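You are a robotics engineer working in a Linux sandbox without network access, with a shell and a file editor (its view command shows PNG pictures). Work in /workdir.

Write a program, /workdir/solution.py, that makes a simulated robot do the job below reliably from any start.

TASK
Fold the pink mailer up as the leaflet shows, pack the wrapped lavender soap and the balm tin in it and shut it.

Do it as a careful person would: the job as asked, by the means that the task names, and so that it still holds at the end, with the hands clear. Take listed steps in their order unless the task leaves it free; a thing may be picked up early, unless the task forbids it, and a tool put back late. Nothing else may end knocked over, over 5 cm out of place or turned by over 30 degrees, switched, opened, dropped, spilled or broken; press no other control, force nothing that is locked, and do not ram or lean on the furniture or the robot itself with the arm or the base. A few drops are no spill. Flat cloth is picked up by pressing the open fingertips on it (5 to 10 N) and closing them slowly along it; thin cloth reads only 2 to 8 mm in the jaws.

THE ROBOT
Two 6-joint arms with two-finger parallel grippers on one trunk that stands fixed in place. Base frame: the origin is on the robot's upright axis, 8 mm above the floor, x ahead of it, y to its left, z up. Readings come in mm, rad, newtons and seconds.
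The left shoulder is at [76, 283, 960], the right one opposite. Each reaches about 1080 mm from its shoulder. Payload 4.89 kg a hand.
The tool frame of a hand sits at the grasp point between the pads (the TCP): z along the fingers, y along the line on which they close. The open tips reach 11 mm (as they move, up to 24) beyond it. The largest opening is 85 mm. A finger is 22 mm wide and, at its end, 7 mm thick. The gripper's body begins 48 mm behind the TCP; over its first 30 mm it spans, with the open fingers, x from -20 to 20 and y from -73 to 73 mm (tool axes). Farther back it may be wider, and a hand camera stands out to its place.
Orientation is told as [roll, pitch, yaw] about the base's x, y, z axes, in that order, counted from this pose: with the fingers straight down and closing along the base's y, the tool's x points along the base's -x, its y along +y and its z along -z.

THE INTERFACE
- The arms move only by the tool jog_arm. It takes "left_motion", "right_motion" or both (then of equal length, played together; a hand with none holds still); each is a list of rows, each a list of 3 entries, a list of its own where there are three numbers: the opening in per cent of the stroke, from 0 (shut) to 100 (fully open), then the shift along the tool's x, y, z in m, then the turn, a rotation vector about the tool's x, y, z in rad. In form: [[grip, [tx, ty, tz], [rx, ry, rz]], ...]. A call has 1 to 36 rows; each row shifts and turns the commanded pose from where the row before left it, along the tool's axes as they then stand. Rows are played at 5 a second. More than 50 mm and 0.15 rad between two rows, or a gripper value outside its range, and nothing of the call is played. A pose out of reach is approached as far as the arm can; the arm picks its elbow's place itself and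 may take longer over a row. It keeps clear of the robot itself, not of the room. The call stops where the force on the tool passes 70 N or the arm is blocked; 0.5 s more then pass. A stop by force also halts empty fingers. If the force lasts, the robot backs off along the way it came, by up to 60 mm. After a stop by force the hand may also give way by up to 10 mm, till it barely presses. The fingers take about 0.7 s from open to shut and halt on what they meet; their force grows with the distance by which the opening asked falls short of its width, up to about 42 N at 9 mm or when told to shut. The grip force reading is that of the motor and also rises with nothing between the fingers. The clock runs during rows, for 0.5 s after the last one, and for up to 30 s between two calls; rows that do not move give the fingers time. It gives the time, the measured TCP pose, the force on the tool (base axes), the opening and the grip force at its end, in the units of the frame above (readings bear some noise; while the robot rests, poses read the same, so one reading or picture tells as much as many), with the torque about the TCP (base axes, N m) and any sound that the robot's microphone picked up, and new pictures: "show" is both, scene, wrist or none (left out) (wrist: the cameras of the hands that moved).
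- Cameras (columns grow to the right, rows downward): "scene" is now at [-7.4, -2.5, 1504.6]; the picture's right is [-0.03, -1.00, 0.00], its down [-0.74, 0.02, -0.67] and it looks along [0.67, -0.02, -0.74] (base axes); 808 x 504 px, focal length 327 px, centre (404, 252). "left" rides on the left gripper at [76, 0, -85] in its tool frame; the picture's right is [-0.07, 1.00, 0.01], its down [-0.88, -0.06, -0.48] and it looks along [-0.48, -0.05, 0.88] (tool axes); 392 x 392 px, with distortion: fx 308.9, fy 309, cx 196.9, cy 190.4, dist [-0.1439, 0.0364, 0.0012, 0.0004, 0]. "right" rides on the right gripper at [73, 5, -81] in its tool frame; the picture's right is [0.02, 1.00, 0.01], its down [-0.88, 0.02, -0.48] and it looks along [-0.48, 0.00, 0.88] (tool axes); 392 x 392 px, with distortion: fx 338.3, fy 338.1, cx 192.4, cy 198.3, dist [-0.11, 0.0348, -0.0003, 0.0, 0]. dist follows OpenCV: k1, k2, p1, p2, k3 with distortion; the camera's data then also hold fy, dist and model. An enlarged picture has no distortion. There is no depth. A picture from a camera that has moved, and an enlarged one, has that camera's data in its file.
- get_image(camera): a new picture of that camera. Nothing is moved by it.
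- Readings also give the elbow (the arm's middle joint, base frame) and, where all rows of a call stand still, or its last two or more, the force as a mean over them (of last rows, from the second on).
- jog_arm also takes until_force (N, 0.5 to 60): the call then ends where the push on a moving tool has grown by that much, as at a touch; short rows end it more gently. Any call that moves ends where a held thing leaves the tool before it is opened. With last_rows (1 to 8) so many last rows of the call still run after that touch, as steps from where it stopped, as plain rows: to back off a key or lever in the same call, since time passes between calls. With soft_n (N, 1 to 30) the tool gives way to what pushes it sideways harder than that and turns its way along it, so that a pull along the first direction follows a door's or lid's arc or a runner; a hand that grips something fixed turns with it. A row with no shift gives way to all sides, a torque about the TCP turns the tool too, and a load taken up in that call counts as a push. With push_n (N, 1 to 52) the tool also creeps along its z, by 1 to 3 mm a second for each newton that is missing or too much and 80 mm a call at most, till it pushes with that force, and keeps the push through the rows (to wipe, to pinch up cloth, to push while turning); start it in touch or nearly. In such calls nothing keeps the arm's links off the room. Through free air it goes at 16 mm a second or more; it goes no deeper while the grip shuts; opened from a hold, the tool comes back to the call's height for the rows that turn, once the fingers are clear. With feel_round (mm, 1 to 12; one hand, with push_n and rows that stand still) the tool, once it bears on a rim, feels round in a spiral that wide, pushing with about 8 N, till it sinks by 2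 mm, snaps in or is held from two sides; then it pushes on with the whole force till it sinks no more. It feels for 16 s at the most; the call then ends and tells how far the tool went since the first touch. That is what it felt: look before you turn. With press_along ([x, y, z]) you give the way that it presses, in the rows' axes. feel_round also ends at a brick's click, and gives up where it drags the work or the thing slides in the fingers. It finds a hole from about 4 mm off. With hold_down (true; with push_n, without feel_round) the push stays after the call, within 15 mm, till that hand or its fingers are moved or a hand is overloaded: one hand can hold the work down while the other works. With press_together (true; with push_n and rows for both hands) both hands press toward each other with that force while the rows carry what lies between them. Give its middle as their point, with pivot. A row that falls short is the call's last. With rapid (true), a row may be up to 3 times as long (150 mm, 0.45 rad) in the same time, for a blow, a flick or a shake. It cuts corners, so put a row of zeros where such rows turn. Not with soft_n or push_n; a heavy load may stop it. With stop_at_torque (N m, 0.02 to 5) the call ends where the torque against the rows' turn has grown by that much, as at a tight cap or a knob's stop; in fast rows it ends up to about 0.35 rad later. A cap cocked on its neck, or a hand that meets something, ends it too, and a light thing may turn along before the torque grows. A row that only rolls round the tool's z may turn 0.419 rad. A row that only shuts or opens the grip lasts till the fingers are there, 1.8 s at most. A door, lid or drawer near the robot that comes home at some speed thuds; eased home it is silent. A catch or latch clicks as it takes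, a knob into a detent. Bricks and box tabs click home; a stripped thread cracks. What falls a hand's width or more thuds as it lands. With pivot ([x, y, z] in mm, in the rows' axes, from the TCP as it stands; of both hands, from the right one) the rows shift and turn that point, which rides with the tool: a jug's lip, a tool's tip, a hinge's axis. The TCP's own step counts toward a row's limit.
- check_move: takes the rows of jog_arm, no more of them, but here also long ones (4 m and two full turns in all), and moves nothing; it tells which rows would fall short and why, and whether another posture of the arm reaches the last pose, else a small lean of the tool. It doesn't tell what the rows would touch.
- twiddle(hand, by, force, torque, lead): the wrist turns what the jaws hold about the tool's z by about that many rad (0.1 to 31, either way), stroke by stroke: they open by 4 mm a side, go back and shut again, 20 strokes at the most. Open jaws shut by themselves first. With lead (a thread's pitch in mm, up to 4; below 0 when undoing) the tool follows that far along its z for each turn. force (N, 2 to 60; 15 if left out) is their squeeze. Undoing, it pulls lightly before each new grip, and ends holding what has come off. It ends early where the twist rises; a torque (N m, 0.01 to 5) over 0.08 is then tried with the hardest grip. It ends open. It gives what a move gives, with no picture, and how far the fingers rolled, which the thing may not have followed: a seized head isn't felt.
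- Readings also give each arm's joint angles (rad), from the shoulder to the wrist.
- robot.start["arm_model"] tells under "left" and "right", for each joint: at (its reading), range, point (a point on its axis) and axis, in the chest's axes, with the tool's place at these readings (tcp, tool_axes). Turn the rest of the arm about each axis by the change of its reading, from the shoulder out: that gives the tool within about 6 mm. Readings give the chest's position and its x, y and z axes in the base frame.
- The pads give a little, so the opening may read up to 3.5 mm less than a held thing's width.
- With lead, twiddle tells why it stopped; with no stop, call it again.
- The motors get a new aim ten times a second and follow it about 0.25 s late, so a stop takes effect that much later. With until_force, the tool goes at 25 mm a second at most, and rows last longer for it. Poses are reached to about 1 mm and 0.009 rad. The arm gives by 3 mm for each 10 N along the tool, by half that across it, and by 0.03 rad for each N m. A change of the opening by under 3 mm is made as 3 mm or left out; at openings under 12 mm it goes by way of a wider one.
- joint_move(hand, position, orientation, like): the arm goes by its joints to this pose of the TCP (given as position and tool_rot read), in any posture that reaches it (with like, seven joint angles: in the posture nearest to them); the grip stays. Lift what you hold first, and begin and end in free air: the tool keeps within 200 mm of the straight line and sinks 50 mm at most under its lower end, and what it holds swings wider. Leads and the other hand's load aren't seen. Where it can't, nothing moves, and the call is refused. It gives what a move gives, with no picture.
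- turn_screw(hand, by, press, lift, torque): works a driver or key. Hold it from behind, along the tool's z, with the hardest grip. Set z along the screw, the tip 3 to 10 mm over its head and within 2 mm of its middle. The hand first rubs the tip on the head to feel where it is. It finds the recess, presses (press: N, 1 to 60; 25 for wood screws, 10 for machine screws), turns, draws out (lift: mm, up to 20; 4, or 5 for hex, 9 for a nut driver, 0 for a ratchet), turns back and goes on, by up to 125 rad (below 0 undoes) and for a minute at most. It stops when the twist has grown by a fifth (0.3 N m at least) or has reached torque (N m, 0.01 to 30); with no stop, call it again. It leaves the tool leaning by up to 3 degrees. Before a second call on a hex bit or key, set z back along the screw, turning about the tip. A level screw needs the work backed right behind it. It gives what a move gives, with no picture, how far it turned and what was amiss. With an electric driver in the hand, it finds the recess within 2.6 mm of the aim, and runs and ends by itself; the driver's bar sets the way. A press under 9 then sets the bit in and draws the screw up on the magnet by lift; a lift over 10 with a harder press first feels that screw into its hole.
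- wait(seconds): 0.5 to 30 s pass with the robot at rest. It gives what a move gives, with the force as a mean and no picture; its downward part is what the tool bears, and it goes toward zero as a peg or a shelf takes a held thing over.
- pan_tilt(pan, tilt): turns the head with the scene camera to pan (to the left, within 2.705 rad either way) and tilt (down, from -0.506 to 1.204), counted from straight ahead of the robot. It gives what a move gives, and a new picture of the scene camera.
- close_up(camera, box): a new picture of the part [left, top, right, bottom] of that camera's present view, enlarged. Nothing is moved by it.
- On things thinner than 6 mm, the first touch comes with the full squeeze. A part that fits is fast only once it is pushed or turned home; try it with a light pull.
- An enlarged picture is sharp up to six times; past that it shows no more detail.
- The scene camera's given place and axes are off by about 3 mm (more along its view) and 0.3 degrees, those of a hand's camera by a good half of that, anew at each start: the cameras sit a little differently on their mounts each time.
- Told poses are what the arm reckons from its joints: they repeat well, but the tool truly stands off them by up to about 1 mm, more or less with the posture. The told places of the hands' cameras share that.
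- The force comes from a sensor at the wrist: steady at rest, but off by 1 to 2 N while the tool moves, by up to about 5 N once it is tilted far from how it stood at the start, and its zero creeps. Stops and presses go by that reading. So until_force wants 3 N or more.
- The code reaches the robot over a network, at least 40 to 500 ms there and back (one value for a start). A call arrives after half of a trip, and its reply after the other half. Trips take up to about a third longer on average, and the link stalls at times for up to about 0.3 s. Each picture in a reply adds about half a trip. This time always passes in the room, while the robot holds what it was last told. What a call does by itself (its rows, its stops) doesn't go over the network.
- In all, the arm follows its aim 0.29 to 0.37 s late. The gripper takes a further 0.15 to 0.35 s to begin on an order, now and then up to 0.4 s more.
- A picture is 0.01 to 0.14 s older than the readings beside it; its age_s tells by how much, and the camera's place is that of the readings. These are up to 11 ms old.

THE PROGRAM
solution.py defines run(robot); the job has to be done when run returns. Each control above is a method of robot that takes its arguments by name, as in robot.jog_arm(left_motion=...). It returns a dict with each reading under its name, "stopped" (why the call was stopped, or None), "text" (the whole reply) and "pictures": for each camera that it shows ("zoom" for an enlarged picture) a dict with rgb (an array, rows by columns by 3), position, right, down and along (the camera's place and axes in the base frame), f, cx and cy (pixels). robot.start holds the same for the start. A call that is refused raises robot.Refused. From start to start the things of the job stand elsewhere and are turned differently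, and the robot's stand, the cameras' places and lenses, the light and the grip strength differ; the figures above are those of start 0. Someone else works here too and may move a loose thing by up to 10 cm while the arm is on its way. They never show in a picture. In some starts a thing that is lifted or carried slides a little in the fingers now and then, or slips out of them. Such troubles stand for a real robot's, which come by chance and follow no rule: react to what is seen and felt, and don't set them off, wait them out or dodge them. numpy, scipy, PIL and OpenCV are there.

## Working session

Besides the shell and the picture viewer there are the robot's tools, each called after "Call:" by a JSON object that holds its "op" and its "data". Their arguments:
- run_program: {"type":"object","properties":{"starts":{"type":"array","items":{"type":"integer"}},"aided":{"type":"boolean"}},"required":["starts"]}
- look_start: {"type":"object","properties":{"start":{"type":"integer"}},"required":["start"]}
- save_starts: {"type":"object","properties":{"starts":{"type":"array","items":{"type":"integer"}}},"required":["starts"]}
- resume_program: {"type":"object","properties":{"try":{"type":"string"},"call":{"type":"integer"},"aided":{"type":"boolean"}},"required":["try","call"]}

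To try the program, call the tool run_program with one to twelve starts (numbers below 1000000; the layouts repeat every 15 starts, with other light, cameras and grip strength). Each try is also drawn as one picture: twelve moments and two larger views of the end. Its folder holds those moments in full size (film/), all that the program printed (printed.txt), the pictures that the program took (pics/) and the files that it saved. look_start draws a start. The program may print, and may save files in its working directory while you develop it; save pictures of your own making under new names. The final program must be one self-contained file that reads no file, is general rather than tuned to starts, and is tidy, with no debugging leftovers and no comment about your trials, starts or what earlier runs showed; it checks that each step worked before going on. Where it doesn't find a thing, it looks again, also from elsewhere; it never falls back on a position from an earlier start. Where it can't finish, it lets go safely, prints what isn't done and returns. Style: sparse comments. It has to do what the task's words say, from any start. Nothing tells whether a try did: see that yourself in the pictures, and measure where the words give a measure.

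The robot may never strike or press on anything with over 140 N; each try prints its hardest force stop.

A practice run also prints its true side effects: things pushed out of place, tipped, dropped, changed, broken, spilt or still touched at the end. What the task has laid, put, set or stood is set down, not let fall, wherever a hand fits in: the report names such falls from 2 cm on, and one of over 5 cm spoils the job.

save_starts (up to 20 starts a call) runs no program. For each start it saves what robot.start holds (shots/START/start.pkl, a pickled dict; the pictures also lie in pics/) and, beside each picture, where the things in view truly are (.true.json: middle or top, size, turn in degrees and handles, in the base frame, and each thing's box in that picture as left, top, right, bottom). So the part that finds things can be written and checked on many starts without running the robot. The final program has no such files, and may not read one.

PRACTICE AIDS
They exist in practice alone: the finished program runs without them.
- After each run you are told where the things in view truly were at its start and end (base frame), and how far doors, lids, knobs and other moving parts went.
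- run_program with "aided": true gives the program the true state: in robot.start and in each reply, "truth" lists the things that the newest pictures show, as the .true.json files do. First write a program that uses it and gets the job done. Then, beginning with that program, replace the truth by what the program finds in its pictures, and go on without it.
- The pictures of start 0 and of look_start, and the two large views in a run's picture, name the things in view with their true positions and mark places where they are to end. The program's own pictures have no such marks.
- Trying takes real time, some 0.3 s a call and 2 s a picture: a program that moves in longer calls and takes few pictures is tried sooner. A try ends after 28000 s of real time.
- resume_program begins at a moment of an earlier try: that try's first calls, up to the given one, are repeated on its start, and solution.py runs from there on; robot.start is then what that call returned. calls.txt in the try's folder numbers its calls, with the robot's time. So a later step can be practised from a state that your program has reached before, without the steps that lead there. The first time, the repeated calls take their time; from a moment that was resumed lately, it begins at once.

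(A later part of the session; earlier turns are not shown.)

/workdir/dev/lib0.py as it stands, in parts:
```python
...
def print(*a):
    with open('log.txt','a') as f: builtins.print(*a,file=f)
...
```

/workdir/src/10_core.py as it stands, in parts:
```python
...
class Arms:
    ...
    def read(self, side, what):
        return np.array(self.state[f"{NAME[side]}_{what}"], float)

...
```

```bash
cd /workdir && cat src/10_core.py src/20_model.py
```

```text
"""Folds the pink mailer, packs the soap and the balm tin in it and shuts it."""
from collections import namedtuple

import cv2
import numpy as np
from scipy import ndimage, optimize
from scipy.spatial.transform import Rotation

X, Y, Z = np.eye(3)
LEFT, RIGHT = -1, 1
NAME = {LEFT: "left", RIGHT: "right"}
STROKE = 85.0
TIP = np.array([0.0, 0.0, 24.0])
# Corners of the shut fingertips, from the middle of their end.
TIP_CORNERS = np.array([[a * x, b * y, z] for x, y, z in ((11, 7, 0), (7.5, 13, -8))
                        for a in (-1, 1) for b in (-1, 1)])

Pose = namedtuple("Pose", "p R grip step", defaults=(None, None))


class Failed(Exception):
    pass


def unit(v):
    v = np.asarray(v, float)
    return v / np.linalg.norm(v, axis=-1, keepdims=True)


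def rot(axis, degrees):
    return Rotation.from_rotvec(unit(axis) * np.radians(degrees)).as_matrix()


def heading(degrees):
    return np.array([np.cos(np.radians(degrees)), np.sin(np.radians(degrees)), 0.0])


def bearing(v):
    return np.degrees(np.arctan2(v[1], v[0]))


def wrap(degrees, period=360.0):
    return (degrees + period / 2) % period - period / 2


def turn_between(a, b):
    return Rotation.from_matrix(a.T @ b).as_rotvec()


def tool(camera, lean=0.0, toward=0.0):
    """Fingers down, the hand camera facing one bearing, the wrist leaning toward another."""
    return rot(heading(toward + 90), lean) @ rot(Z, camera) @ np.diag([1.0, -1.0, -1.0])


def tips(opening):
    """The point midway between the fingers' ends, in the tool frame."""
    return Z * (np.sqrt(57.5 ** 2 - (opening / 2 - 5.7) ** 2) - 33.2)


def blend(a, b, t):
    return Pose(a.p + (b.p - a.p) * t, a.R @ Rotation.from_rotvec(turn_between(a.R, b.R) * t).as_matrix(),
                a.grip + (b.grip - a.grip) * t)


def gap(a, b):
    return np.linalg.norm(a.p - b.p) + 100 * np.linalg.norm(turn_between(a.R, b.R))


def raised(pose, height):
    return pose._replace(p=pose.p + Z * height)


class Frame:
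    """A level frame on the table. Poses are written for the right side and mirrored for the left."""

    def __init__(self, origin, yaw):
        self.origin, self.yaw, self.R = np.array(origin, float), float(yaw), rot(Z, yaw)

    def world(self, p):
        return self.origin + np.asarray(p, float) @ self.R.T

    def local(self, p):
        return (np.asarray(p, float) - self.origin) @ self.R

    def pose(self, side, point, R, grip=0.0, at=None, step=None):
        p = np.asarray(point, float) - R @ (tips(grip) if at is None else np.asarray(at, float))
        mirror = np.diag([side, 1.0, 1.0])
        return Pose(self.world(mirror @ p), self.R @ mirror @ R @ np.diag([1.0, side, 1.0]), grip, step)


class Arms:
    """Plays paths of absolute poses as jog rows and keeps track of the commanded poses."""

    def __init__(self, robot):
        self.robot = robot
        self.state = dict(robot.start)
        self.aim = {side: self.measured(side) for side in NAME}
        self.heard = ""

    def call(self, control, **arguments):
        reply = getattr(self.robot, control)(**arguments)
        self.state.update(reply)
        self.heard += reply["text"]
        return reply

    def read(self, side, what):
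        return np.array(self.state[f"{NAME[side]}_{what}"], float)

    def measured(self, side):
        R = Rotation.from_euler("xyz", self.read(side, "tool_rot")).as_matrix() @ np.diag([-1.0, 1.0, -1.0])
        return Pose(self.read(side, "position"), R, min(STROKE, float(self.read(side, "grip_width"))))

    def move(self, paths, step=40.0, rest=0, **options):
        """Moves the hands together along their paths and returns why they were stopped, if they were."""
        tracks = self.tracks(paths, step, rest)
        while any(tracks.values()):
            chunk = {side: [self.aim[side]] + track[:36] for side, track in tracks.items()}
            reply = self.call("jog_arm", **{f"{NAME[side]}_motion": self.rows(poses)
                                            for side, poses in chunk.items()}, **options)
            stopped, played = reply["stopped"], 36
            for side, poses in chunk.items():
                self.aim[side] = poses[-1]
                if stopped:
                    row, self.aim[side] = self.reached(side, poses)
                    played = min(played, row)
                elif f"{NAME[side]} hand out of reach" in reply["text"]:
                    self.aim[side] = self.measured(side)._replace(grip=poses[-1].grip)
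            if stopped and "left the tool" not in stopped:
                return stopped
            tracks = {side: track[played:] for side, track in tracks.items()}
        return None

    def tracks(self, paths, step, rest):
        paths = {side: [path] if isinstance(path, Pose) else list(path) for side, path in paths.items()}
        tracks = {side: [self.aim[side]] for side in paths}
        for i in range(max(map(len, paths.values()))):
            legs = {side: (tracks[side][-1], path[min(i, len(path) - 1)]) for side, path in paths.items()}
            count = int(np.ceil(max(max(1, np.linalg.norm(b.p - a.p) / (b.step or step),
                                        np.linalg.norm(turn_between(a.R, b.R)) / 0.145) for a, b in legs.values())))
            for side, (a, b) in legs.items():
                b = b if b.grip is not None else b._replace(grip=a.grip)
                tracks[side] += [blend(a, b, (k + 1) / count) for k in range(count)]
        return {side: track[1:] + track[-1:] * rest for side, track in tracks.items()}

    @staticmethod
    def rows(poses):
        return [[float(np.clip(b.grip / STROKE * 100, 0, 100)), (a.R.T @ (b.p - a.p) / 1000).tolist(),
                 turn_between(a.R, b.R).tolist()] for a, b in zip(poses, poses[1:])]

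    def reached(self, side, poses):
        here = self.measured(side)
        nearest = int(np.argmin([gap(pose, here) for pose in poses]))
        options = [(i, blend(poses[i], poses[i + 1], t)) for i in (nearest - 1, nearest)
                   if 0 <= i < len(poses) - 1 for t in np.linspace(0, 1, 81)]
        return min(options, key=lambda option: gap(option[1], here))

    def grip(self, side, opening):
        self.move({side: self.aim[side]._replace(grip=opening)}, rest=2)
        return float(self.read(side, "grip_width"))

    def shift(self, side, by, **options):
        return self.move({side: self.aim[side]._replace(p=self.aim[side].p + by)}, **options)


# The mailer in its own frame: x to its right, y toward the lid, z up from the table (mm).
CARD = 3.0
HALF_DEPTH = 56.5
HEIGHT = 63.0
WALL_X = 93.4
EAR_X = 90.0
WING_X = 82.2
LID = 109.3
TUCK = 56.0
```

```bash
cd /workdir && cat src/40_fold.py src/60_job.py dev/harness.py dev/build.py dev/l
```

```text
def pushing(frame, side, point, normal, R, step=None):
    """The shut fingertips against the outside of a panel, at a point of its middle plane."""
    reach = CARD / 2 + np.max(TIP_CORNERS @ R.T @ normal)
    return frame.pose(side, point - normal * reach, R, step=step)


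def swung(hinge, axis, along, angle, radius):
    """A point of a panel that lay flat and is folded up by an angle, and its inward normal."""
    turn = rot(axis, angle)
    return np.asarray(hinge, float) + turn @ along * radius, turn @ np.cross(axis, along)


def sweep(start, end, step=10.0):
    return np.linspace(start, end, int(np.ceil(abs(end - start) / step)) + 1)


class Folder:
    def aside(self, side):
        return self.box.pose(side, [250, -110, 215], tool(-60, 15, -30), self.arms.aim[side].grip, at=TIP)

    def withdraw(self, *sides):
        self.arms.move({side: self.aside(side) for side in sides})

    def hold_flat(self, side, point, R):
        """Holds the card down with both open fingertips."""
        on = self.box.pose(side, [*point, CARD + 11 * abs(R[2, 0])], R, STROKE)
        self.arms.move({side: [raised(on, 110), raised(on, 12), raised(on, -14)._replace(step=5)]})

    def let_up(self, side, height=110):
        aim = self.arms.aim[side]
        self.arms.move({side: [raised(aim, 22)._replace(step=8), raised(aim, height)]})

    def front_hold(self, frame, side, grip, lean=0.0):
        return frame.pose(side, [38, -HALF_DEPTH - lean, 37], tool(0, 25, 0), grip, at=TIP)

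    def pinch_front(self, side):
        """Takes the front wall between the fingers and brings the mailer to its working place."""
        over = self.front_hold(self.box, side, 45, 3)
        self.arms.move({side: [raised(over, 60), over._replace(step=15)]})
        self.arms.move({side: self.front_hold(self.box, side, 0)}, rest=4)
        if not 1 < self.arms.read(side, "grip_width") < 6:
            raise Failed("the front wall is not in the fingers")
        self.box = self.place
        self.arms.move({side: self.front_hold(self.box, side, 0)}, step=8)

    def bear_down(self, side):
        self.arms.move({side: raised(self.front_hold(self.box, side, 0), -5)}, step=6)

    def release(self, side):
        self.arms.move({side: self.front_hold(self.box, side, 0)})
        self.arms.grip(side, 40)
        self.arms.shift(side, Z * 65)

    def press_crease(self, side, path, top):
        """Folds a wall over, presses it down and does so again: twice folded card springs back less."""
        for _ in range(2):
            self.arms.move({side: [path(a) for a in sweep(110, top)]}, step=12)
            self.arms.shift(side, self.box.R @ [0, 0, -34], step=3, until_force=40)
            self.note("pressed")
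            self.arms.move({side: [path(a) for a in sweep(top, 85, 15)]})

    def fold_front(self):
        def path(angle, radius=None):
            radius = radius or np.interp(angle, [0, 50, 130], [53, 47, 52])
            R = tool(0, np.interp(angle, [50, 135], [55, 18]), np.interp(angle, [50, 135], [-90, -60]))
            return pushing(self.box, RIGHT, *swung([45, -HALF_DEPTH, CARD / 2], -X, -Y, angle, radius), R)

        self.hold_flat(LEFT, [70, 28], tool(-90))
        under = path(-20, 57)
        outside = under._replace(p=under.p - self.box.R @ Y * 40)
        self.arms.move({RIGHT: [raised(outside, 90), outside, under._replace(step=15)]})
        self.arms.move({RIGHT: [path(a) for a in sweep(-10, 110)]}, step=12)
        self.press_crease(RIGHT, path, 135)
        self.arms.move({RIGHT: [path(60), path(60, 110)]})
        self.let_up(LEFT)

    def raise_back(self):
        self.pinch_front(LEFT)
        held = self.arms.aim[LEFT]
        R = tool(180, 52, 0)
        outside = self.box.pose(RIGHT, [165, 182, 14], R)
        self.arms.move({LEFT: raised(held, 105)._replace(step=15), RIGHT: raised(outside, 90)})
        self.arms.move({RIGHT: [outside, self.box.pose(RIGHT, [127, 182, 14], R, step=10)]}, step=25)
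        self.note("under")
        self.arms.move({LEFT: held}, step=15)
        self.arms.grip(LEFT, 40)
        self.arms.shift(LEFT, Z * 65)
        self.hold_flat(LEFT, [45, 15], tool(-90))
        self.note("held")
        self.arms.move({RIGHT: [self.back_path(a) for a in sweep(15, 75)]}, step=15)
        self.note("raised")
        self.arms.move({RIGHT: [self.back_path(a) for a in sweep(75, 25)]}, step=25)
        self.let_up(LEFT)

    def back_path(self, angle):
        x = np.interp(angle, [60, 105, 130], [127, 105, 45])
        radius = np.interp(angle, [105, 130], [128, 53])
        R = tool(np.interp(angle, [105, 130], [180, 215]), np.interp(angle, [100, 130], [52, 25]),
                 np.interp(angle, [70, 105, 130], [0, 8, 30]))
        return pushing(self.box, RIGHT, *swung([x, HALF_DEPTH, CARD / 2], X, Y, angle, radius), R)

    def fold_back(self):
        self.hold_flat(LEFT, [185, 0], tool(0, 20, 0))
        self.arms.move({RIGHT: [self.back_path(a) for a in sweep(25, 110)]}, step=20)
        self.note("over")
        self.press_crease(RIGHT, self.back_path, 135)
        back = self.back_path(65)
        self.arms.move({RIGHT: [back, back._replace(p=back.p + self.box.R @ [70, 0, 30])]})
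        self.let_up(LEFT)

    def fold_ears(self, side):
        def front(angle):
            R = tool(np.interp(angle, [0, 160], [-90, -20]), 14, np.interp(angle, [0, 160], [-70, 50]))
            return pushing(self.box, side, *swung([EAR_X, -HALF_DEPTH, 22], Z, X, angle, 41), R)

        def back(angle):
            azimuth = np.interp(angle, [20, 130], [8, -55])
            R = tool(azimuth, np.interp(angle, [40, 130], [42, 25]), azimuth)
            return pushing(self.box, side, *swung([EAR_X, HALF_DEPTH + 2, 20], -Z, X, angle, 42), R)

        self.pinch_front(-side)
        self.bear_down(-side)
        self.arms.move({side: [raised(front(-30), 80), front(-30)._replace(step=25)]})
        self.crease_flap(side, front, -30, 158, 70)
        self.arms.move({side: [raised(front(70), 70)]})
        start = back(-35)
        beside = start._replace(p=start.p + self.box.R @ X * 55)
        self.arms.move({side: [self.box.pose(side, [185, 0, 80], tool(0, 35, 0)), raised(beside, 15), start._replace(step=20)]})
        self.crease_flap(side, back, -35, 160, 65)
        self.arms.shift(side, self.box.R @ [50, -20, 70])

    def crease_flap(self, side, path, start, top, end):
        angles = [*sweep(start, top), top, *sweep(top, 85, 20), *sweep(85, top, 15), top]
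        self.arms.move({side: [path(a) for a in angles]}, rest=1)
        self.note("flap")
        self.arms.move({side: [path(a) for a in sweep(top, end, 20)]})

    def roll_side(self, side, far_edge):
        def lift(angle):
            R = tool(-90, np.interp(angle, [45, 88], [52, 25]), np.interp(angle, [45, 88], [-90, -40]))
            y = np.interp(angle, [60, 88], [-43, -15])
            return pushing(self.box, side, *swung([WALL_X, y, CARD / 2], -Y, X, angle, 112), R)

        def over(angle):
            R = tool(-90, np.interp(angle, [0, 80], [25, 10]), np.interp(angle, [0, 80], [-40, -90]))
            return pushing(self.box, side, *swung([WALL_X - 3, -12, HEIGHT + 3], -Y, Z, angle, 48), R)

        def astride(inner, outer, z):
            return self.box.pose(side, [(inner + outer) / 2, -10, z], tool(-90, 10, -90), outer - inner, step=5)

        held = self.front_hold(self.box, -side, 0)
        pivot = self.box.world([-side * far_edge, 0, 0])
        tilt = rot(self.box.R @ Y, -side * np.degrees(42 / (far_edge + 205)))
        outside = self.box.pose(side, [205, -80, 14], tool(-90, 52, -90))
        self.arms.move({side: raised(outside, 70), -side: Pose(pivot + tilt @ (held.p - pivot), tilt @ held.R, 0)})
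        self.arms.move({side: [outside, self.box.pose(side, [205, -43, 14], tool(-90, 52, -90), step=10)]}, step=25)
        self.note("under")
        self.bear_down(-side)
        self.arms.move({side: [lift(a) for a in sweep(15, 88)]}, step=15)
        self.note("up")
        self.arms.move({side: [over(a) for a in sweep(10, 95)]}, step=12)
        self.note("over")
        self.arms.move({side: astride(46, 116, 62)}, rest=3)
        self.note("open")
        self.arms.heard = ""
        for inner, outer, z in ((50, 112, 46), (58, 98, 35), (72, 96, 28), (84, 96, 26)):
            self.arms.move({side: astride(inner, outer, z)}, rest=2)
            self.note("in")
        width = self.arms.grip(side, 0)
        self.note("squeezed")
        self.arms.grip(side, 35)
        self.arms.shift(side, Z * 70)
        return width


class Job(Folder):
    def __init__(self, robot):
        self.arms = Arms(robot)

    def note(self, what):
        pass

    def lay_out(self):
        self.look()
        self.place = Frame([607 + 95, 90, self.box.origin[2]], -90)
        for _ in range(3):
            if np.linalg.norm(self.box.origin - self.place.origin) < 4 and abs(wrap(self.box.yaw - self.place.yaw)) < 2:
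                break
            on = self.box.pose(LEFT, [0, 45, CARD], tool(-90), STROKE)
            self.arms.move({LEFT: [raised(on, 12), raised(on, -5)._replace(step=4)]})
            self.arms.move({LEFT: raised(self.place.pose(LEFT, [0, 45, CARD], tool(-90), STROKE), -5)}, step=15)
            self.let_up(LEFT, 50)
            self.look()

    def front(self):
        self.fold_front()
        self.withdraw(RIGHT)
        self.look()

    def back(self):
        self.raise_back()
        self.fold_back()
        self.withdraw(LEFT, RIGHT)
        self.look()

    def ears(self, side):
        self.fold_ears(side)
        self.withdraw(side)
        self.note("ears")
        if side == LEFT:
            self.release(RIGHT)
            self.withdraw(RIGHT)
            self.look()

    def wall(self, side):
        if side == LEFT:
            self.pinch_front(RIGHT)
        self.roll_side(side, 226 if side == RIGHT else 95)
        self.release(-side)
        self.withdraw(LEFT, RIGHT)
        self.look()

    def steps(self):
        return [("lay", self.lay_out), ("front", self.front), ("back", self.back),
                ("earsL", lambda: self.ears(LEFT)), ("earsR", lambda: self.ears(RIGHT)),
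                ("wallR", lambda: self.wall(RIGHT)), ("wallL", lambda: self.wall(LEFT))]

# ---------------- dev harness
import builtins, pickle, base64, time as _time, traceback, re
from PIL import Image
def log(*a):
    with open('log.txt','a') as f: builtins.print(*a,file=f)
def fmt(v): return '('+','.join(f'{x:.0f}' for x in v)+')'
class Proxy:
    def __init__(s,r,n): s._r=r; s.n=n; s.start=r.start; s.Refused=r.Refused
    def __getattr__(s,name):
        def f(**kw):
            r=getattr(s._r,name)(**kw); s.n+=1
            if name in('jog_arm','wait','joint_move'):
                ex=[l for l in r['text'].split('\n') if not l.startswith(('left_','right_','time','chest','head','left joints allow','right joints allow'))]
                ex=' | '.join(ex).replace('the force on the tool changed by as much as was asked','touch').replace("; the commanded pose now lies on the row's line, as far along as the tool got",'').replace(', approached as far as the arm can','')
                if ex and not re.fullmatch(r'stopped in row \d+ \(\w+ hand\): (touch|the held thing left the tool)',ex): log(f'  #{s.n}',ex[:260])
            return r
        return f
class Dev(Job):
    def snap(self,what,half=78):
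        a=self.arms
        if not hasattr(self,'_scene'): self._scene={k:v for k,v in a.robot.get_image(camera='scene')['pictures']['scene'].items() if k!='rgb'}
        p=self._scene; d=self.box.world([0,30,60])-p['position']; u=p['cx']+p['f']*(d@p['right'])/(d@p['along']); v=p['cy']+p['f']*(d@p['down'])/(d@p['along'])
        r=a.robot.close_up(camera='scene',box=[int(u-half),int(v-half*.62),int(u+half),int(v+half*.62)])
        Image.fromarray(r['pictures']['zoom']['rgb']).save(f's{a.robot.n:03d}_{what}.png')
        th={t['name'].replace('pink mailer ',''):t for t in r.get('truth',[])}
        return th
    def describe(self,th):
        m=th.get('pink mailer')
        return (f"m{fmt(self.box.local(m['centre'])-[0,0,1.5])} y{wrap(m['yaw']-self.box.yaw):.0f} t{m['tilt']} " if m else '')+' '.join(f"{''.join(w[0] for w in n.split())}={t['now']:.0f}" for n,t in sorted(th.items()) if abs(t.get('now',0))>2.5)
    def hands(self):
        out=[]
        for s in NAME:
            m=self.arms.measured(s); t=self.box.local(m.p+m.R@tips(m.grip))
            if t[2]<200 or abs(t[0])<200: out.append(f"{NAME[s][0]}{fmt(t)}F{fmt(self.arms.read(s,'contact_force')@self.box.R)}g{m.grip:.1f}")
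        return ' '.join(out)
    def note(self,what):
        log(f'  {self.arms.robot.n} {what}:',self.hands(),'|',self.describe(self.snap(what)) if CFG['notes'] else '')
    if CFG.get('truthlook'):
      def look(self,*a,**k):
        if not hasattr(self,'box'):
            m=[t for t in self.arms.robot.start['truth'] if t['name']=='pink mailer'][0]
            self.box=Frame(m['centre'][:2]+[m['foot_top_z'][0]],m['yaw']); return
        th=self.snap('look'); log(f'  {self.arms.robot.n} look:',self.describe(th))
        m=th.get('pink mailer')
        if m: self.box=Frame(m['centre'][:2]+[self.box.origin[2]],m['yaw'])
def enc(o):
    if isinstance(o,Frame): return f'Frame({o.origin.tolist()},{o.yaw})'
    if isinstance(o,tuple) and hasattr(o,'_fields'): return f'{type(o).__name__}({",".join(map(enc,o))})'
    if isinstance(o,np.ndarray): return f'np.array({o.tolist()})'
    if isinstance(o,dict): return '{'+','.join(f'{enc(k)}:{enc(v)}' for k,v in o.items())+'}'
    if isinstance(o,list): return '['+','.join(map(enc,o))+']'
    if isinstance(o,tuple): return '('+''.join(enc(x)+',' for x in o)+')'
    return repr(o)
def run(robot):
    t0=_time.time()
    job=Dev(Proxy(robot,CFG['n']))
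    if CFG['state']:
        st=eval(CFG['state']); job.arms.aim=st.pop('aim'); job.__dict__.update(st)
    steps=job.steps(); names=CFG['names'] or [n for n,_ in steps]
    def save(name):
        st={k:v for k,v in job.__dict__.items() if k not in('arms','eyes','_scene')}; st['aim']=job.arms.aim
        open(f'state_{name}.txt','w').write(f'{job.arms.robot.n}\n'+enc(st))
    try:
        for i in range(names.index(CFG['first']),names.index(CFG['last'])+1):
            save(names[i]); log(f"== {names[i]} call {job.arms.robot.n} t={job.arms.state.get('time',0):.0f} real={_time.time()-t0:.0f}")
            steps[i][1]()
            job.arms.call('wait',seconds=0.5)
        save(names[i+1] if i+1<len(names) else 'end'); save('end')
    except Exception: log(traceback.format_exc()[-700:])
    log(f"== done t={job.arms.state.get('time',0):.0f} real={_time.time()-t0:.0f}")
#!/usr/bin/env python3
import sys,glob,os,re
src=''.join(open(f).read() for f in sorted(glob.glob('/workdir/src/*.py')))
if sys.argv[1]=='final':
    src=re.sub(r'\n *self\.note\(.*\)','',src).replace('    def note(self, what):\n        pass\n\n','')
else:
    a=[x for x in sys.argv[2:] if not x.startswith('-')]
    cfg=dict(first=a[0],last=a[1],n=0,state=None,notes='-q' not in sys.argv,truthlook='-t' in sys.argv,names=None)
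    if os.path.exists('/workdir/dev/names'): cfg['names']=open('/workdir/dev/names').read().split()
    if len(a)>2:
        d=sorted(glob.glob(f'/workdir/runs/{a[2]}*'))[-1]; f=f'{d}/state_{a[0]}.txt'
        n,st=open(f if os.path.exists(f) else f'{d}/state_end.txt').read().split('\n',1); cfg['n']=int(n); cfg['state']=st
        print('resume',os.path.basename(d),n)
    src+='\nCFG='+repr(cfg)+'\n'+open('/workdir/dev/harness.py').read()
open('/workdir/solution.py','w').write(src)
compile(src,'solution.py','exec')
#!/bin/bash
d=$(ls -d /workdir/runs/*|tail -1); echo $d; cat $d/log.txt; python3 /workdir/dev/sheet.py last "$@"
```

```bash
cd /workdir && cat dev/mock.py dev/util.py dev/sheet.py; ls runs; python3 -c "
import json
t=json.load(open('shots/13/pics/'+[f for f in __import__('os').listdir('shots/13/pics') if 'scene' in f and 'true' in f][0]))
print(json.dumps(t)[:5000])"
```

```text
"""Kinematic stand-in: tracks IK along the rows, reports joint limits, reach, table and hand-hand clearance."""
import sys,pickle,numpy as np,os,inspect
from scipy.spatial.transform import Rotation as Rot
sys.path.insert(0,'/workdir/dev'); import util
R0=np.diag([-1.,1,-1])
def fk(m,q):
    R=np.eye(3); t=np.array([0,0,960.]); P=[];A=[]
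    for i in range(7):
        a=np.array(m['axis'][i]); p=np.array(m['point'][i]); P.append(t+R@p); A.append(R@a)
        Q=Rot.from_rotvec(a*(q[i]-m['at'][i])).as_matrix(); t=t+R@(p-Q@p); R=R@Q
    return t+R@m['tcp'],R@np.array(m['tool_axes']).T,np.array(P),np.array(A)
def ik(m,q,p,R):
    q=q.copy(); rg=np.array(m['range'])
    for it in range(25):
        t,T,P,A=fk(m,q); e=np.r_[(p-t)/300,Rot.from_matrix(R@T.T).as_rotvec()]
        if np.abs(e).max()<2e-4: break
        J=np.vstack([np.cross(A,t-P).T/300,A.T]); q=np.clip(q+np.clip(np.linalg.solve(J.T@J+1e-4*np.eye(7),J.T@e),-.3,.3),rg[:,0],rg[:,1])
    return q,np.linalg.norm(e)*300,P
def spheres(p,R,g,P):
    tz=np.sqrt(57.5**2-(g/2-5.7)**2)-33.2
    L=[(0,s*(g/2+4),tz-k,9) for s in(-1,1) for k in(9,28)]+[(0,s*(g/2+20),tz-52,13) for s in(-1,1)]+[(0,s*(50+g/9),-63-g/3.5,14) for s in(-1,1)]
    L+=[(0,0,-80,30),(0,0,-120,40),(0,0,-160,40),(0,0,-200,42),(0,0,-245,48),(0,0,-270,42),(-40,0,-102,22),(83,0,-98,21),(60,0,-140,12)]
    L=np.array(L,float); S=np.c_[p+L[:,:3]@R.T,L[:,3]]
    return np.vstack([S,np.r_[P[5],52],np.r_[P[4],52],np.r_[(P[4]+P[5])/2,45],np.r_[P[4]*.75+P[3]*.25,45]])
class Mock:
    class Refused(Exception): pass
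    def __init__(s,n):
        s.start=util.start(n); s.start['truth']=list(util.truth(n).values()); s.tz=util.truth(n)['pink mailer']['foot_top_z'][0]
        s.q={h:np.array(s.start[h+'_joint angles']) for h in('left','right')}
        s.c={h:[np.array(s.start[h+'_position']),Rot.from_euler('xyz',s.start[h+'_tool_rot']).as_matrix()@R0,85.] for h in s.q}
        s.S={h:spheres(*s.c[h],fk(s.start['arm_model'][h],s.q[h])[2]) for h in s.q}; s.t=0; s.obst=[t for t in s.start['truth'] if len(t.get('size',[]))==3 and t['size'][2]>60]; s.seen=set()
    def reply(s):
        r=dict(stopped=None,text='',time=s.t,pictures={k:dict(s.start['pictures']['scene'],rgb=np.zeros((4,4,3),np.uint8)) for k in('scene','zoom')})
        for h,(p,R,g) in s.c.items():
            r.update({h+'_position':p,h+'_tool_rot':Rot.from_matrix(R@R0).as_euler('xyz'),h+'_grip_width':max(g,2.7),h+'_contact_force':[0,0,0],h+'_joint angles':s.q[h],h+'_finger_force':0})
        return r
    def jog_arm(s,**kw):
        rows={h:kw[h+'_motion'] for h in s.q if h+'_motion' in kw}; w={}
        def warn(k,v,mx=True): w[k]=round(float(v if k not in w else max(w[k],v) if mx else min(w[k],v)),2)
        n=len(next(iter(rows.values()))); assert 1<=n<=36; s.t+=n*.2+.8
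        for i in range(n):
            for h in rows:
                g,d,r=rows[h][i]; assert np.linalg.norm(d)<=.05 and np.linalg.norm(r)<=.15
                p,R,_=s.c[h]; s.c[h]=[p+R@d*1000,R@Rot.from_rotvec(r).as_matrix(),g*.85]
                q,e,P=ik(s.start['arm_model'][h],s.q[h],*s.c[h][:2])
                if e>1: warn(h+' SHORT',e)
                if q[3]<.25: warn(h+' elbow',q[3],0)
                if abs(q[6])>2.85: warn(h+' q7',abs(q[6]))
                if abs(np.sin(q[5]))<.35: warn(h+' sing',abs(np.sin(q[5])),0)
                if np.abs(q-s.q[h]).max()>.35: warn(h+' dq',np.abs(q-s.q[h]).max())
                s.q[h]=q; S=s.S[h]=spheres(*s.c[h],P)
                on=S[4:][S[4:,0]+S[4:,3]>getattr(s,'edge',600)]
                if len(on) and (on[:,2]-on[:,3]).min()<s.tz+8: warn(h+' table',(on[:,2]-on[:,3]).min()-s.tz,0)
                for o in s.obst:
                    dd=np.hypot(np.maximum(0,np.linalg.norm(S[:,:2]-o['centre'][:2],axis=1)-o['size'][0]/2),np.maximum(0,S[:,2]-o['foot_top_z'][1]))-S[:,3]
                    if dd.min()<15: warn(h+' '+o['name'],dd.min(),0)
            a,b=s.S['left'],s.S['right']; D=np.linalg.norm(a[:,None,:3]-b[None,:,:3],axis=2)-a[:,3,None]-b[None,:,3]
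            if D.min()<22: warn('hands%s'%(tuple(map(int,np.unravel_index(D.argmin(),D.shape))),),D.min(),0)
        if w:
            fr=[f'{f.function}:{f.lineno}' for f in inspect.stack()[3:7] if f.function not in('move','call','f','run','<lambda>')]
            if (fr[0],tuple(w)) not in s.seen: print(fr[:2],w)
            s.seen.add((fr[0],tuple(w)))
        r=s.reply()
        return r
    def __getattr__(s,n):
        if n in('wait','get_image','close_up','pan_tilt'): return lambda **k:s.reply()
        raise AttributeError(n)
if __name__=='__main__':
    os.makedirs('/tmp/mock',exist_ok=True); os.chdir('/tmp/mock'); os.system('rm -f *')
    g={}; exec(compile(open('/workdir/solution.py').read(),'/workdir/solution.py','exec'),g)
    g['run'](Mock(int(sys.argv[1]))); os.system("grep -v '^  [0-9]' log.txt")
import json,pickle,numpy as np,cv2
from PIL import Image
def truth(s):
    th={}
    for c in ('scene','left','right'):
        for t in json.load(open(f'/workdir/shots/{s}/pics/000_{c}.true.json'))['things']:
            th[t['name']]=t
    return th
def start(s): return pickle.load(open(f'/workdir/shots/{s}/start.pkl','rb'))
def loadpic(p):
    d=json.load(open(p[:-4]+'.json')); d['rgb']=np.array(Image.open(p).convert('RGB')); return d
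def project(p,P):
    d=np.asarray(P,float)-np.array(p['position'])
    z=d@np.array(p['along']); x=d@np.array(p['right'])/z; y=d@np.array(p['down'])/z
    if p.get('dist') is not None:
        k1,k2,p1,p2,k3=p['dist']; r=x*x+y*y; g=1+k1*r+k2*r*r+k3*r**3
        x,y=x*g+2*p1*x*y+p2*(r+2*x*x),y*g+p1*(r+2*y*y)+2*p2*x*y
    return np.stack([p['cx']+p['f']*x,p['cy']+p.get('fy',p['f'])*y],-1)
def sample(p,P):
    uv=project(p,P).astype(np.float32)-0.5
    return cv2.remap(p['rgb'],uv[...,0],uv[...,1],cv2.INTER_LINEAR)
def top(p,z,x0=450,x1=1350,y0=-750,y1=750,res=3):
    X,Y=np.meshgrid(np.arange(x1,x0,-res),np.arange(y1,y0,-res),indexing='ij')
    return sample(p,np.stack([X,Y,X*0+z],-1))
import sys,glob,numpy as np,cv2,os
from PIL import Image
d=sys.argv[1]
if d=='last': d=sorted(glob.glob('/workdir/runs/*'))[-1]
elif not os.path.isdir(d): d=sorted(glob.glob(f'/workdir/runs/{d}*'))[-1]
pat=sys.argv[2] if len(sys.argv)>2 else 's[0-9]*'
fs=sorted(glob.glob(f'{d}/{pat}.png')+glob.glob(f'{d}/{pat}.jpg'))
if len(sys.argv)>3: fs=eval('fs['+sys.argv[3]+']')
cols=1 if len(fs)==1 else 2 if len(fs)<=4 else 3 if len(fs)<=12 else 4
w={1:808,2:640,3:480,4:380}[cols]; h=w*504//808
W=np.zeros((h*-(-len(fs)//cols),w*cols,3),np.uint8)
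for i,f in enumerate(fs):
    im=Image.open(f).convert('RGB'); k=min(w/im.width,h/im.height); im=np.array(im.resize((int(im.width*k),int(im.height*k)),Image.LANCZOS))
    cv2.putText(im,os.path.basename(f)[:-4],(4,16),0,.55,(255,255,0),1)
    W[i//cols*h:i//cols*h+im.shape[0],i%cols*w:i%cols*w+im.shape[1]]=im
Image.fromarray(W).save('/tmp/s.png')
002_start0
003_start13
004_start13
005_start13
006_start13
007_start13
008_start13
009_start13
010_start13
{"time_s": 0.0, "things": [{"name": "pink mailer", "centre": [741.0, 118.0, 735.0], "size": [186.0, 113.0, 3.0], "yaw": -84.0, "tilt": 0, "foot_top_z": [734.0, 737.0], "box": [326, 241, 400, 277]}, {"name": "wrapped lavender soap", "centre": [732.0, -189.0, 743.0], "size": [74.0, 47.0, 19.0], "yaw": 122.0, "tilt": 0, "foot_top_z": [734.0, 753.0], "box": [464, 247, 498, 273]}, {"name": "pink mailer inside", "top": [745.0, 118.0, 737.0], "size": [142.0, 86.0], "yaw": -84.0}, {"name": "balm tin", "centre": [868.0, 316.0, 742.0], "size": [57.0, 57.0, 17.0], "yaw": -11.0, "tilt": 0, "foot_top_z": [734.0, 751.0], "box": [286, 215, 307, 232]}, {"name": "pink mailer left inner wall", "centre": [720.0, 311.0, 735.0], "handles": [[718.0, 334.0, 735.0]], "moves": "turns", "axis": [0.99, 0.11, 0.0], "pivot": [724.0, 280.0, 735.0], "now": 0.0, "shut_open": [90.0, 0.0], "box": [273, 248, 301, 279]}, {"name": "pink mailer left wall top", "centre": [724.0, 277.0, 735.0], "moves": "turns", "axis": [0.99, 0.11, 0.0], "pivot": [724.0, 273.0, 735.0], "now": 0.0, "shut_open": [90.0, 0.0], "box": [298, 247, 304, 278]}, {"name": "pink mailer left front ear", "centre": [643.0, 223.0, 735.0], "handles": [[644.0, 243.0, 735.0]], "moves": "turns", "axis": [0.99, 0.11, 0.0], "pivot": [643.0, 198.0, 735.0], "now": -0.0, "shut_open": [90.0, 0.0], "box":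 [305, 277, 327, 296]}, {"name": "pink mailer right front ear", "centre": [667.0, -6.0, 735.0], "handles": [[673.0, -24.0, 735.0]], "moves": "turns", "axis": [-0.99, -0.11, 0.0], "pivot": [662.0, 19.0, 735.0], "now": -0.0, "shut_open": [90.0, 0.0], "box": [399, 271, 421, 290]}, {"name": "pink mailer left outer wall", "centre": [728.0, 242.0, 735.0], "moves": "turns", "axis": [0.99, 0.11, 0.0], "pivot": [731.0, 211.0, 735.0], "now": -0.0, "shut_open": [90.0, 0.0], "box": [300, 245, 328, 279]}, {"name": "pink mailer right inner wall", "centre": [762.0, -75.0, 735.0], "handles": [[764.0, -98.0, 735.0]], "moves": "turns", "axis": [-0.99, -0.11, 0.0], "pivot": [758.0, -44.0, 735.0], "now": 0.0, "shut_open": [90.0, 0.0], "box": [422, 239, 451, 269]}, {"name": "pink mailer right wall top", "centre": [758.0, -41.0, 735.0], "moves": "turns", "axis": [-0.99, -0.11, 0.0], "pivot": [758.0, -37.0, 735.0], "now": 0.0, "shut_open": [90.0, 0.0], "box": [420, 240, 427, 269]}, {"name": "pink mailer left back ear", "centre": [815.0, 241.0, 735.0], "handles": [[809.0, 260.0, 735.0]], "moves": "turns", "axis": [0.99, 0.11, 0.0], "pivot": [820.0, 217.0, 735.0], "now": 0.0, "shut_open": [90.0, 0.0], "box": [310, 230, 330, 246]}, {"name": "pink mailer right outer wall", "centre": [754.0, -6.0, 735.0], "moves": "turns", "axis": [-0.99, -0.11, 0.0], "pivot": [751.0, 25.0, 735.0], "now": -0.0, "shut_open": [90.0, 0.0], "box": [396, 239, 425, 272]}, {"name": "pink mailer front wall", "centre": [654.0, 109.0, 735.0], "moves": "turns", "axis": [-0.11, 0.99, 0.0], "pivot": [685.0, 112.0, 735.0], "now": 0.0, "shut_open": [90.0, 0.0], "box": [326, 271, 401, 296]}, {"name": "shoe spray can", "centre": [763.0, -377.0, 811.0], "size": [52.0, 52.0, 155.0], "yaw": 122.0, "tilt": 0, "foot_top_z": [734.0, 889.0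], "box": [540, 203, 577, 261]}, {"name": "pink mailer left lid wing", "centre": [904.0, 241.0, 735.0], "handles": [[913.0, 265.0, 735.0]], "moves": "turns", "axis": [0.99, 0.11, 0.0], "pivot": [904.0, 218.0, 735.0], "now": 0.0, "shut_open": [90.0, 0.0], "box": [314, 207, 333, 229]}]}
```

View /workdir/start0/pics/000_scene.png

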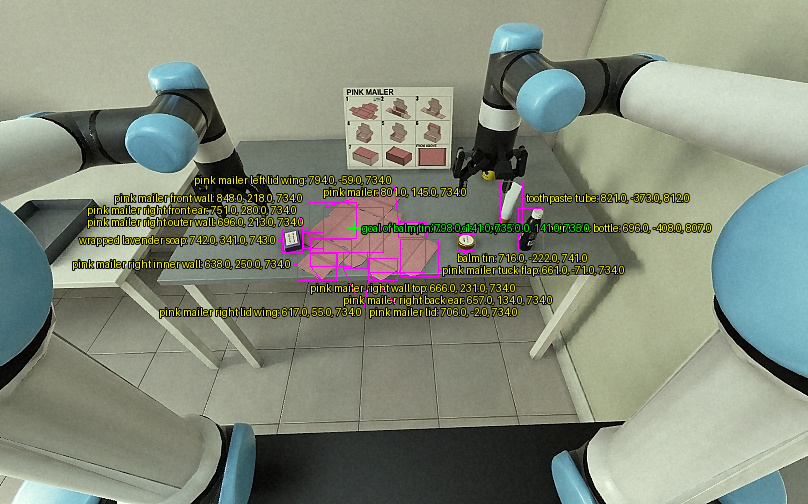

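```bash
cd /workdir && python3 - <<'E'
import re
p='src/40_fold.py'; s=open(p).read()
s=s.replace("start.p + self.box.R @ X * 55","start.p + self.box.R @ X * side * 55").replace("self.box.R @ [50, -20, 70]","self.box.R @ [side * 50, -20, 70]")
open(p,'w').write(s)
p='src/60_job.py'; s=open(p).read()
s=s.replace("[607 + 95, 90,","[607 + 95, 140,")
open(p,'w').write(s)
E
dev/build.py dev lay back -t && python3 dev/mock.py 13
```

```text
== lay call 0 t=0 real=0
== front call 14 t=17 real=0
== back call 30 t=49 real=0
== done t=115 real=0
['fold_front:246', 'front:371'] {'right table': -32.13}
['raise_back:258', 'back:376'] {'right shoe spray can': -36.37}
['raise_back:265', 'back:376'] {'right shoe spray can': -16.76}
['raise_back:267', 'back:376'] {'right shoe spray can': -6.13}
['fold_back:279', 'back:377'] {'right shoe spray can': -6.13}
```

```bash
cd /workdir && sed -i 's/R = tool(180, 52, 0)/R = tool(180, 42, 0)/; s/np.interp(angle, \[100, 130\], \[52, 25\])/np.interp(angle, [100, 130], [42, 25])/' src/40_fold.py && dev/build.py dev lay back -t && python3 dev/mock.py 13
```

```text
== lay call 0 t=0 real=0
== front call 14 t=17 real=0
== back call 30 t=49 real=0
== done t=115 real=0
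['fold_front:246', 'front:371'] {'right table': -32.13}
['raise_back:258', 'back:376'] {'right shoe spray can': 1.96}
```

Call:
{"op": "run_program", "data": {"starts": [13], "aided": true}}

```text
start 13: the program ran to its end; ended at 120 s after 58 calls; force stops 0; side effects: none; picture: runs/011_start13/film.png
truly, at the start (base frame, mm): pink mailer middle [741.0, 118.0, 735.0], turned -84.0 degrees; wrapped lavender soap middle [732.0, -189.0, 743.0], turned 122.0 degrees; pink mailer inside top [745.0, 118.0, 737.0], turned -84.0 degrees; balm tin middle [868.0, 316.0, 742.0], turned -11.0 degrees; pink mailer left inner wall middle [720.0, 311.0, 735.0], turned to 0.0 degrees (shut 90.0, open 0.0); pink mailer left wall top middle [724.0, 277.0, 735.0], turned to 0.0 degrees (shut 90.0, open 0.0); pink mailer left front ear middle [643.0, 223.0, 735.0], turned to -0.0 degrees (shut 90.0, open 0.0); pink mailer right front ear middle [667.0, -6.0, 735.0], turned to -0.0 degrees (shut 90.0, open 0.0); pink mailer left outer wall middle [728.0, 242.0, 735.0], turned to -0.0 degrees (shut 90.0, open 0.0); pink mailer right inner wall middle [762.0, -75.0, 735.0], turned to 0.0 degrees (shut 90.0, open 0.0); pink mailer right wall top middle [758.0, -41.0, 735.0], turned to 0.0 degrees (shut 90.0, open 0.0); pink mailer left back ear middle [815.0, 241.0, 735.0], turned to 0.0 degrees (shut 90.0, open 0.0); pink mailer right outer wall middle [754.0, -6.0, 735.0], turned to -0.0 degrees (shut 90.0, open 0.0); pink mailer front wall middle [654.0, 109.0, 735.0], turned to 0.0 degrees (shut 90.0, open 0.0); shoe spray can middle [763.0, -377.0, 811.0], turned 122.0 degrees; pink mailer left lid wing middle [904.0, 241.0, 735.0], turned to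 0.0 degrees (shut 90.0, open 0.0)
truly, at the end (base frame, mm): pink mailer middle [702.0, 153.0, 738.0], turned -87.0 degrees; wrapped lavender soap middle [732.0, -189.0, 743.0], turned 122.0 degrees; pink mailer inside top [706.0, 153.0, 740.0], turned -87.0 degrees; balm tin middle [871.0, 318.0, 742.0], turned -10.0 degrees; pink mailer left front ear middle [627.0, 261.0, 767.0], turned to -19.6 degrees (shut 90.0, open 0.0); pink mailer right front ear middle [640.0, 35.0, 764.0], turned to -19.6 degrees (shut 90.0, open 0.0); pink mailer left inner wall middle [690.0, 346.0, 739.0], turned to 1.2 degrees (shut 90.0, open 0.0); pink mailer left wall top middle [692.0, 312.0, 738.0], turned to 0.9 degrees (shut 90.0, open 0.0); pink mailer right inner wall middle [714.0, -41.0, 737.0], turned to 0.1 degrees (shut 90.0, open 0.0); pink mailer left outer wall middle [694.0, 277.0, 739.0], turned to -2.0 degrees (shut 90.0, open 0.0); pink mailer right wall top middle [712.0, -7.0, 737.0], turned to 0.3 degrees (shut 90.0, open 0.0); pink mailer right outer wall middle [710.0, 28.0, 737.0], turned to 0.8 degrees (shut 90.0, open 0.0); pink mailer left back ear middle [781.0, 273.0, 743.0], turned to 0.0 degrees (shut 90.0, open 0.0); pink mailer front wall middle [642.0, 149.0, 768.0], turned to 84.2 degrees (shut 90.0, open 0.0); pink mailer right back ear middle [795.0, 43.0, 740.0], turned to 0.5 degrees (shut 90.0, open 0.0); shoe spray can middle [761.0, -380.0, 811.0], turned 123.0 degrees
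truly, parts that move: pink mailer left inner wall turns from 90 (shut) to 0 (open) degrees: 0 at the start, 0 to 1.6 on the way, 1.2 at the end; pink mailer left wall top turns from 90 (shut) to 0 (open) degrees: 0 at the start, 0 to 0.9 on the way, 0.9 at the end; pink mailer left front ear turns from 90 (shut) to 0 (open) degrees: -0 at the start, -38 to -0 on the way, -19.6 at the end; pink mailer right front ear turns from 90 (shut) to 0 (open) degrees: -0 at the start, -38 to -0 on the way, -19.6 at the end; pink mailer left outer wall turns from 90 (shut) to 0 (open) degrees: -0 at the start, -3.3 to 0.2 on the way, -2 at the end; pink mailer right inner wall turns from 90 (shut) to 0 (open) degrees: 0 at the start, 0 to 0.1 on the way, 0.1 at the end; pink mailer right wall top turns from 90 (shut) to 0 (open) degrees: 0 at the start, 0 to 0.3 on the way, 0.3 at the end; pink mailer left back ear turns from 90 (shut) to 0 (open) degrees: 0 at the start, 0 to 0 on the way, 0 at the end
```

```bash
cd /workdir && dev/l
```

```text
/workdir/runs/011_start13
== lay call 0 t=0 real=0
  5 look: m(-22,-34,-0) y-5 t0 
  9 look: m(-3,-3,-0) y-1 t0 
== front call 10 t=14 real=16
  15 pressed: l(-70,29,2)F(-1,-3,28)g85.0 r(45,-22,24)F(2,1,23)g0.0 | m(1,3,-0) y0 t0 fw=148 lfe=-29 rfe=-29
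  19 pressed: l(-70,29,2)F(-1,-3,28)g85.0 r(45,-23,22)F(2,2,23)g0.0 | m(1,3,-0) y0 t0 fw=150 lfe=-38 rfe=-38
  25 look: m(0,2,-0) y0 t0 fw=84 lfe=-20 rfe=-20
== back call 26 t=48 real=72
  #31 the right forearm leant on something, up to 20 N
  31 under: l(-39,-57,141)F(-0,0,-0)g3.0 r(127,183,17)F(2,1,1)g0.0 | m(-1,-1,90) y1 t16 fw=74 lfe=-20 rfe=-20
  #33 the right forearm leant on something, up to 19 N
  #34 the right forearm leant on something, up to 19 N
  #35 the right forearm leant on something, up to 18 N
  #36 the right forearm leant on something, up to 17 N
  36 held: l(-45,15,2)F(-1,-9,31)g85.0 r(126,182,17)F(1,2,1)g0.0 | m(-12,-5,-0) y3 t0 bw=5 fw=84 lfe=-20 llw=8
  #38 the right forearm leant on something, up to 14 N
  38 raised: l(-44,15,2)F(-2,-10,32)g85.0 r(119,105,120)F(1,2,1)g0.0 | m(-12,-4,-0) y3 t0 bw=5 fw=84 lfe=-20
  43 over: l(-185,0,3)F(4,-6,29)g85.0 r(92,28,111)F(0,1,1)g0.0 | m(-13,0,2) y3 t1 fw=84 lfe=-20 llw=6 low=-3 rfe=-20
  46 pressed: l(-185,0,3)F(3,-7,29)g85.0 r(44,23,8)F(-0,0,1)g0.0 | m(-13,0,2) y3 t1 bw=4 fw=84 lfe=-20 low=-3 rfe=-20
  50 pressed: l(-185,0,3)F(3,-6,29)g85.0 r(44,23,9)F(-0,1,1)g0.0 | m(-13,0,2) y3 t1 bw=4 fw=84 lfe=-20 low=-3 rfe=-20
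  #54 stopped in row 5 (left hand): the held thing left the tool; the commanded pose is now the measured one
  57 look: m(-13,0,2) y3 t2 fw=84 lfe=-20 rfe=-20
== done t=120 real=173
```

View /tmp/s.png

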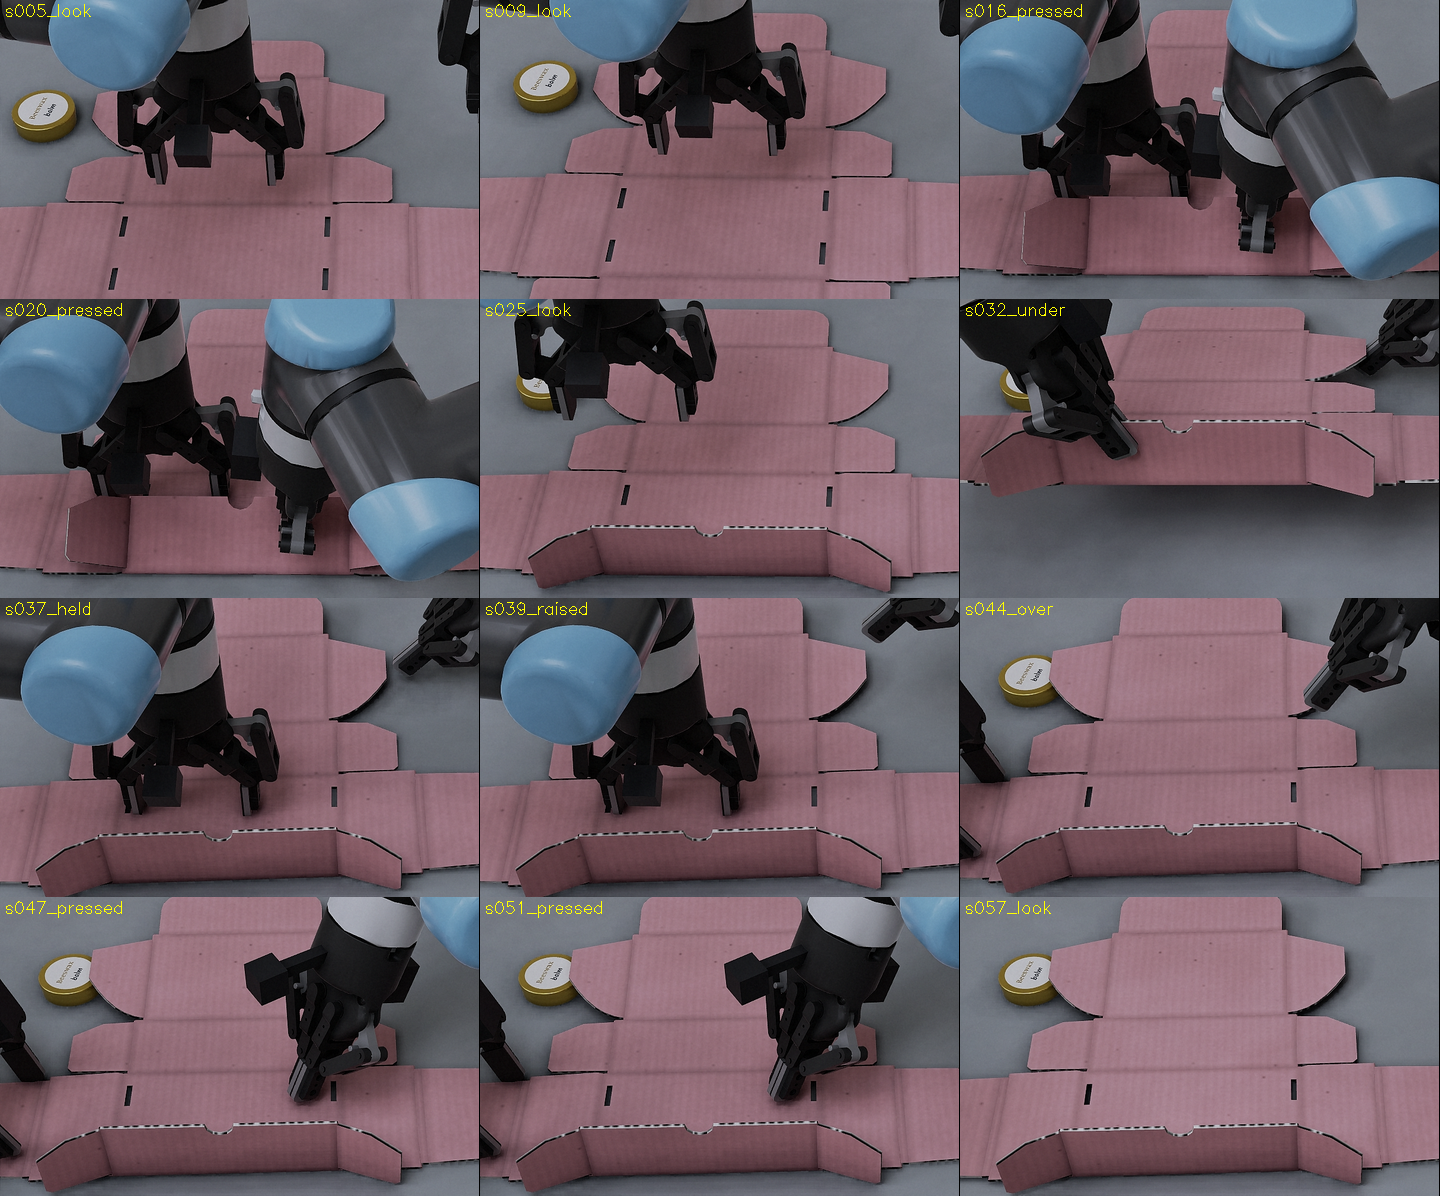

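Call:
{"op": "save_starts", "data": {"starts": [15,16,17,18,19,20,21,22,23,24,25,26,27,28,29,30,31,32,33,34]}}

```text
shots/15: start.pkl, pics/000_scene.true.json, pics/000_right.true.json, pics/000_left.true.json
shots/16: start.pkl, pics/000_scene.true.json, pics/000_right.true.json, pics/000_left.true.json
shots/17: start.pkl, pics/000_scene.true.json, pics/000_right.true.json, pics/000_left.true.json
shots/18: start.pkl, pics/000_scene.true.json, pics/000_right.true.json, pics/000_left.true.json
shots/19: start.pkl, pics/000_scene.true.json, pics/000_right.true.json, pics/000_left.true.json
shots/20: start.pkl, pics/000_scene.true.json, pics/000_right.true.json, pics/000_left.true.json
shots/21: start.pkl, pics/000_scene.true.json, pics/000_right.true.json, pics/000_left.true.json
shots/22: start.pkl, pics/000_scene.true.json, pics/000_right.true.json, pics/000_left.true.json
shots/23: start.pkl, pics/000_scene.true.json, pics/000_right.true.json, pics/000_left.true.json
shots/24: start.pkl, pics/000_scene.true.json, pics/000_right.true.json, pics/000_left.true.json
shots/25: start.pkl, pics/000_scene.true.json, pics/000_right.true.json, pics/000_left.true.json
shots/26: start.pkl, pics/000_scene.true.json, pics/000_right.true.json, pics/000_left.true.json
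shots/27: start.pkl, pics/000_scene.true.json, pics/000_right.true.json, pics/000_left.true.json
shots/28: start.pkl, pics/000_scene.true.json, pics/000_right.true.json, pics/000_left.true.json
shots/29: start.pkl, pics/000_scene.true.json, pics/000_right.true.json, pics/000_left.true.json
shots/30: start.pkl, pics/000_scene.true.json, pics/000_right.true.json, pics/000_left.true.json
shots/31: start.pkl, pics/000_scene.true.json, pics/000_right.true.json, pics/000_left.true.json
shots/32: start.pkl, pics/000_scene.true.json, pics/000_right.true.json, pics/000_left.true.json
shots/33: start.pkl, pics/000_scene.true.json, pics/000_right.true.json, pics/000_left.true.json
shots/34: start.pkl, pics/000_scene.true.json, pics/000_right.true.json, pics/000_left.true.json
```

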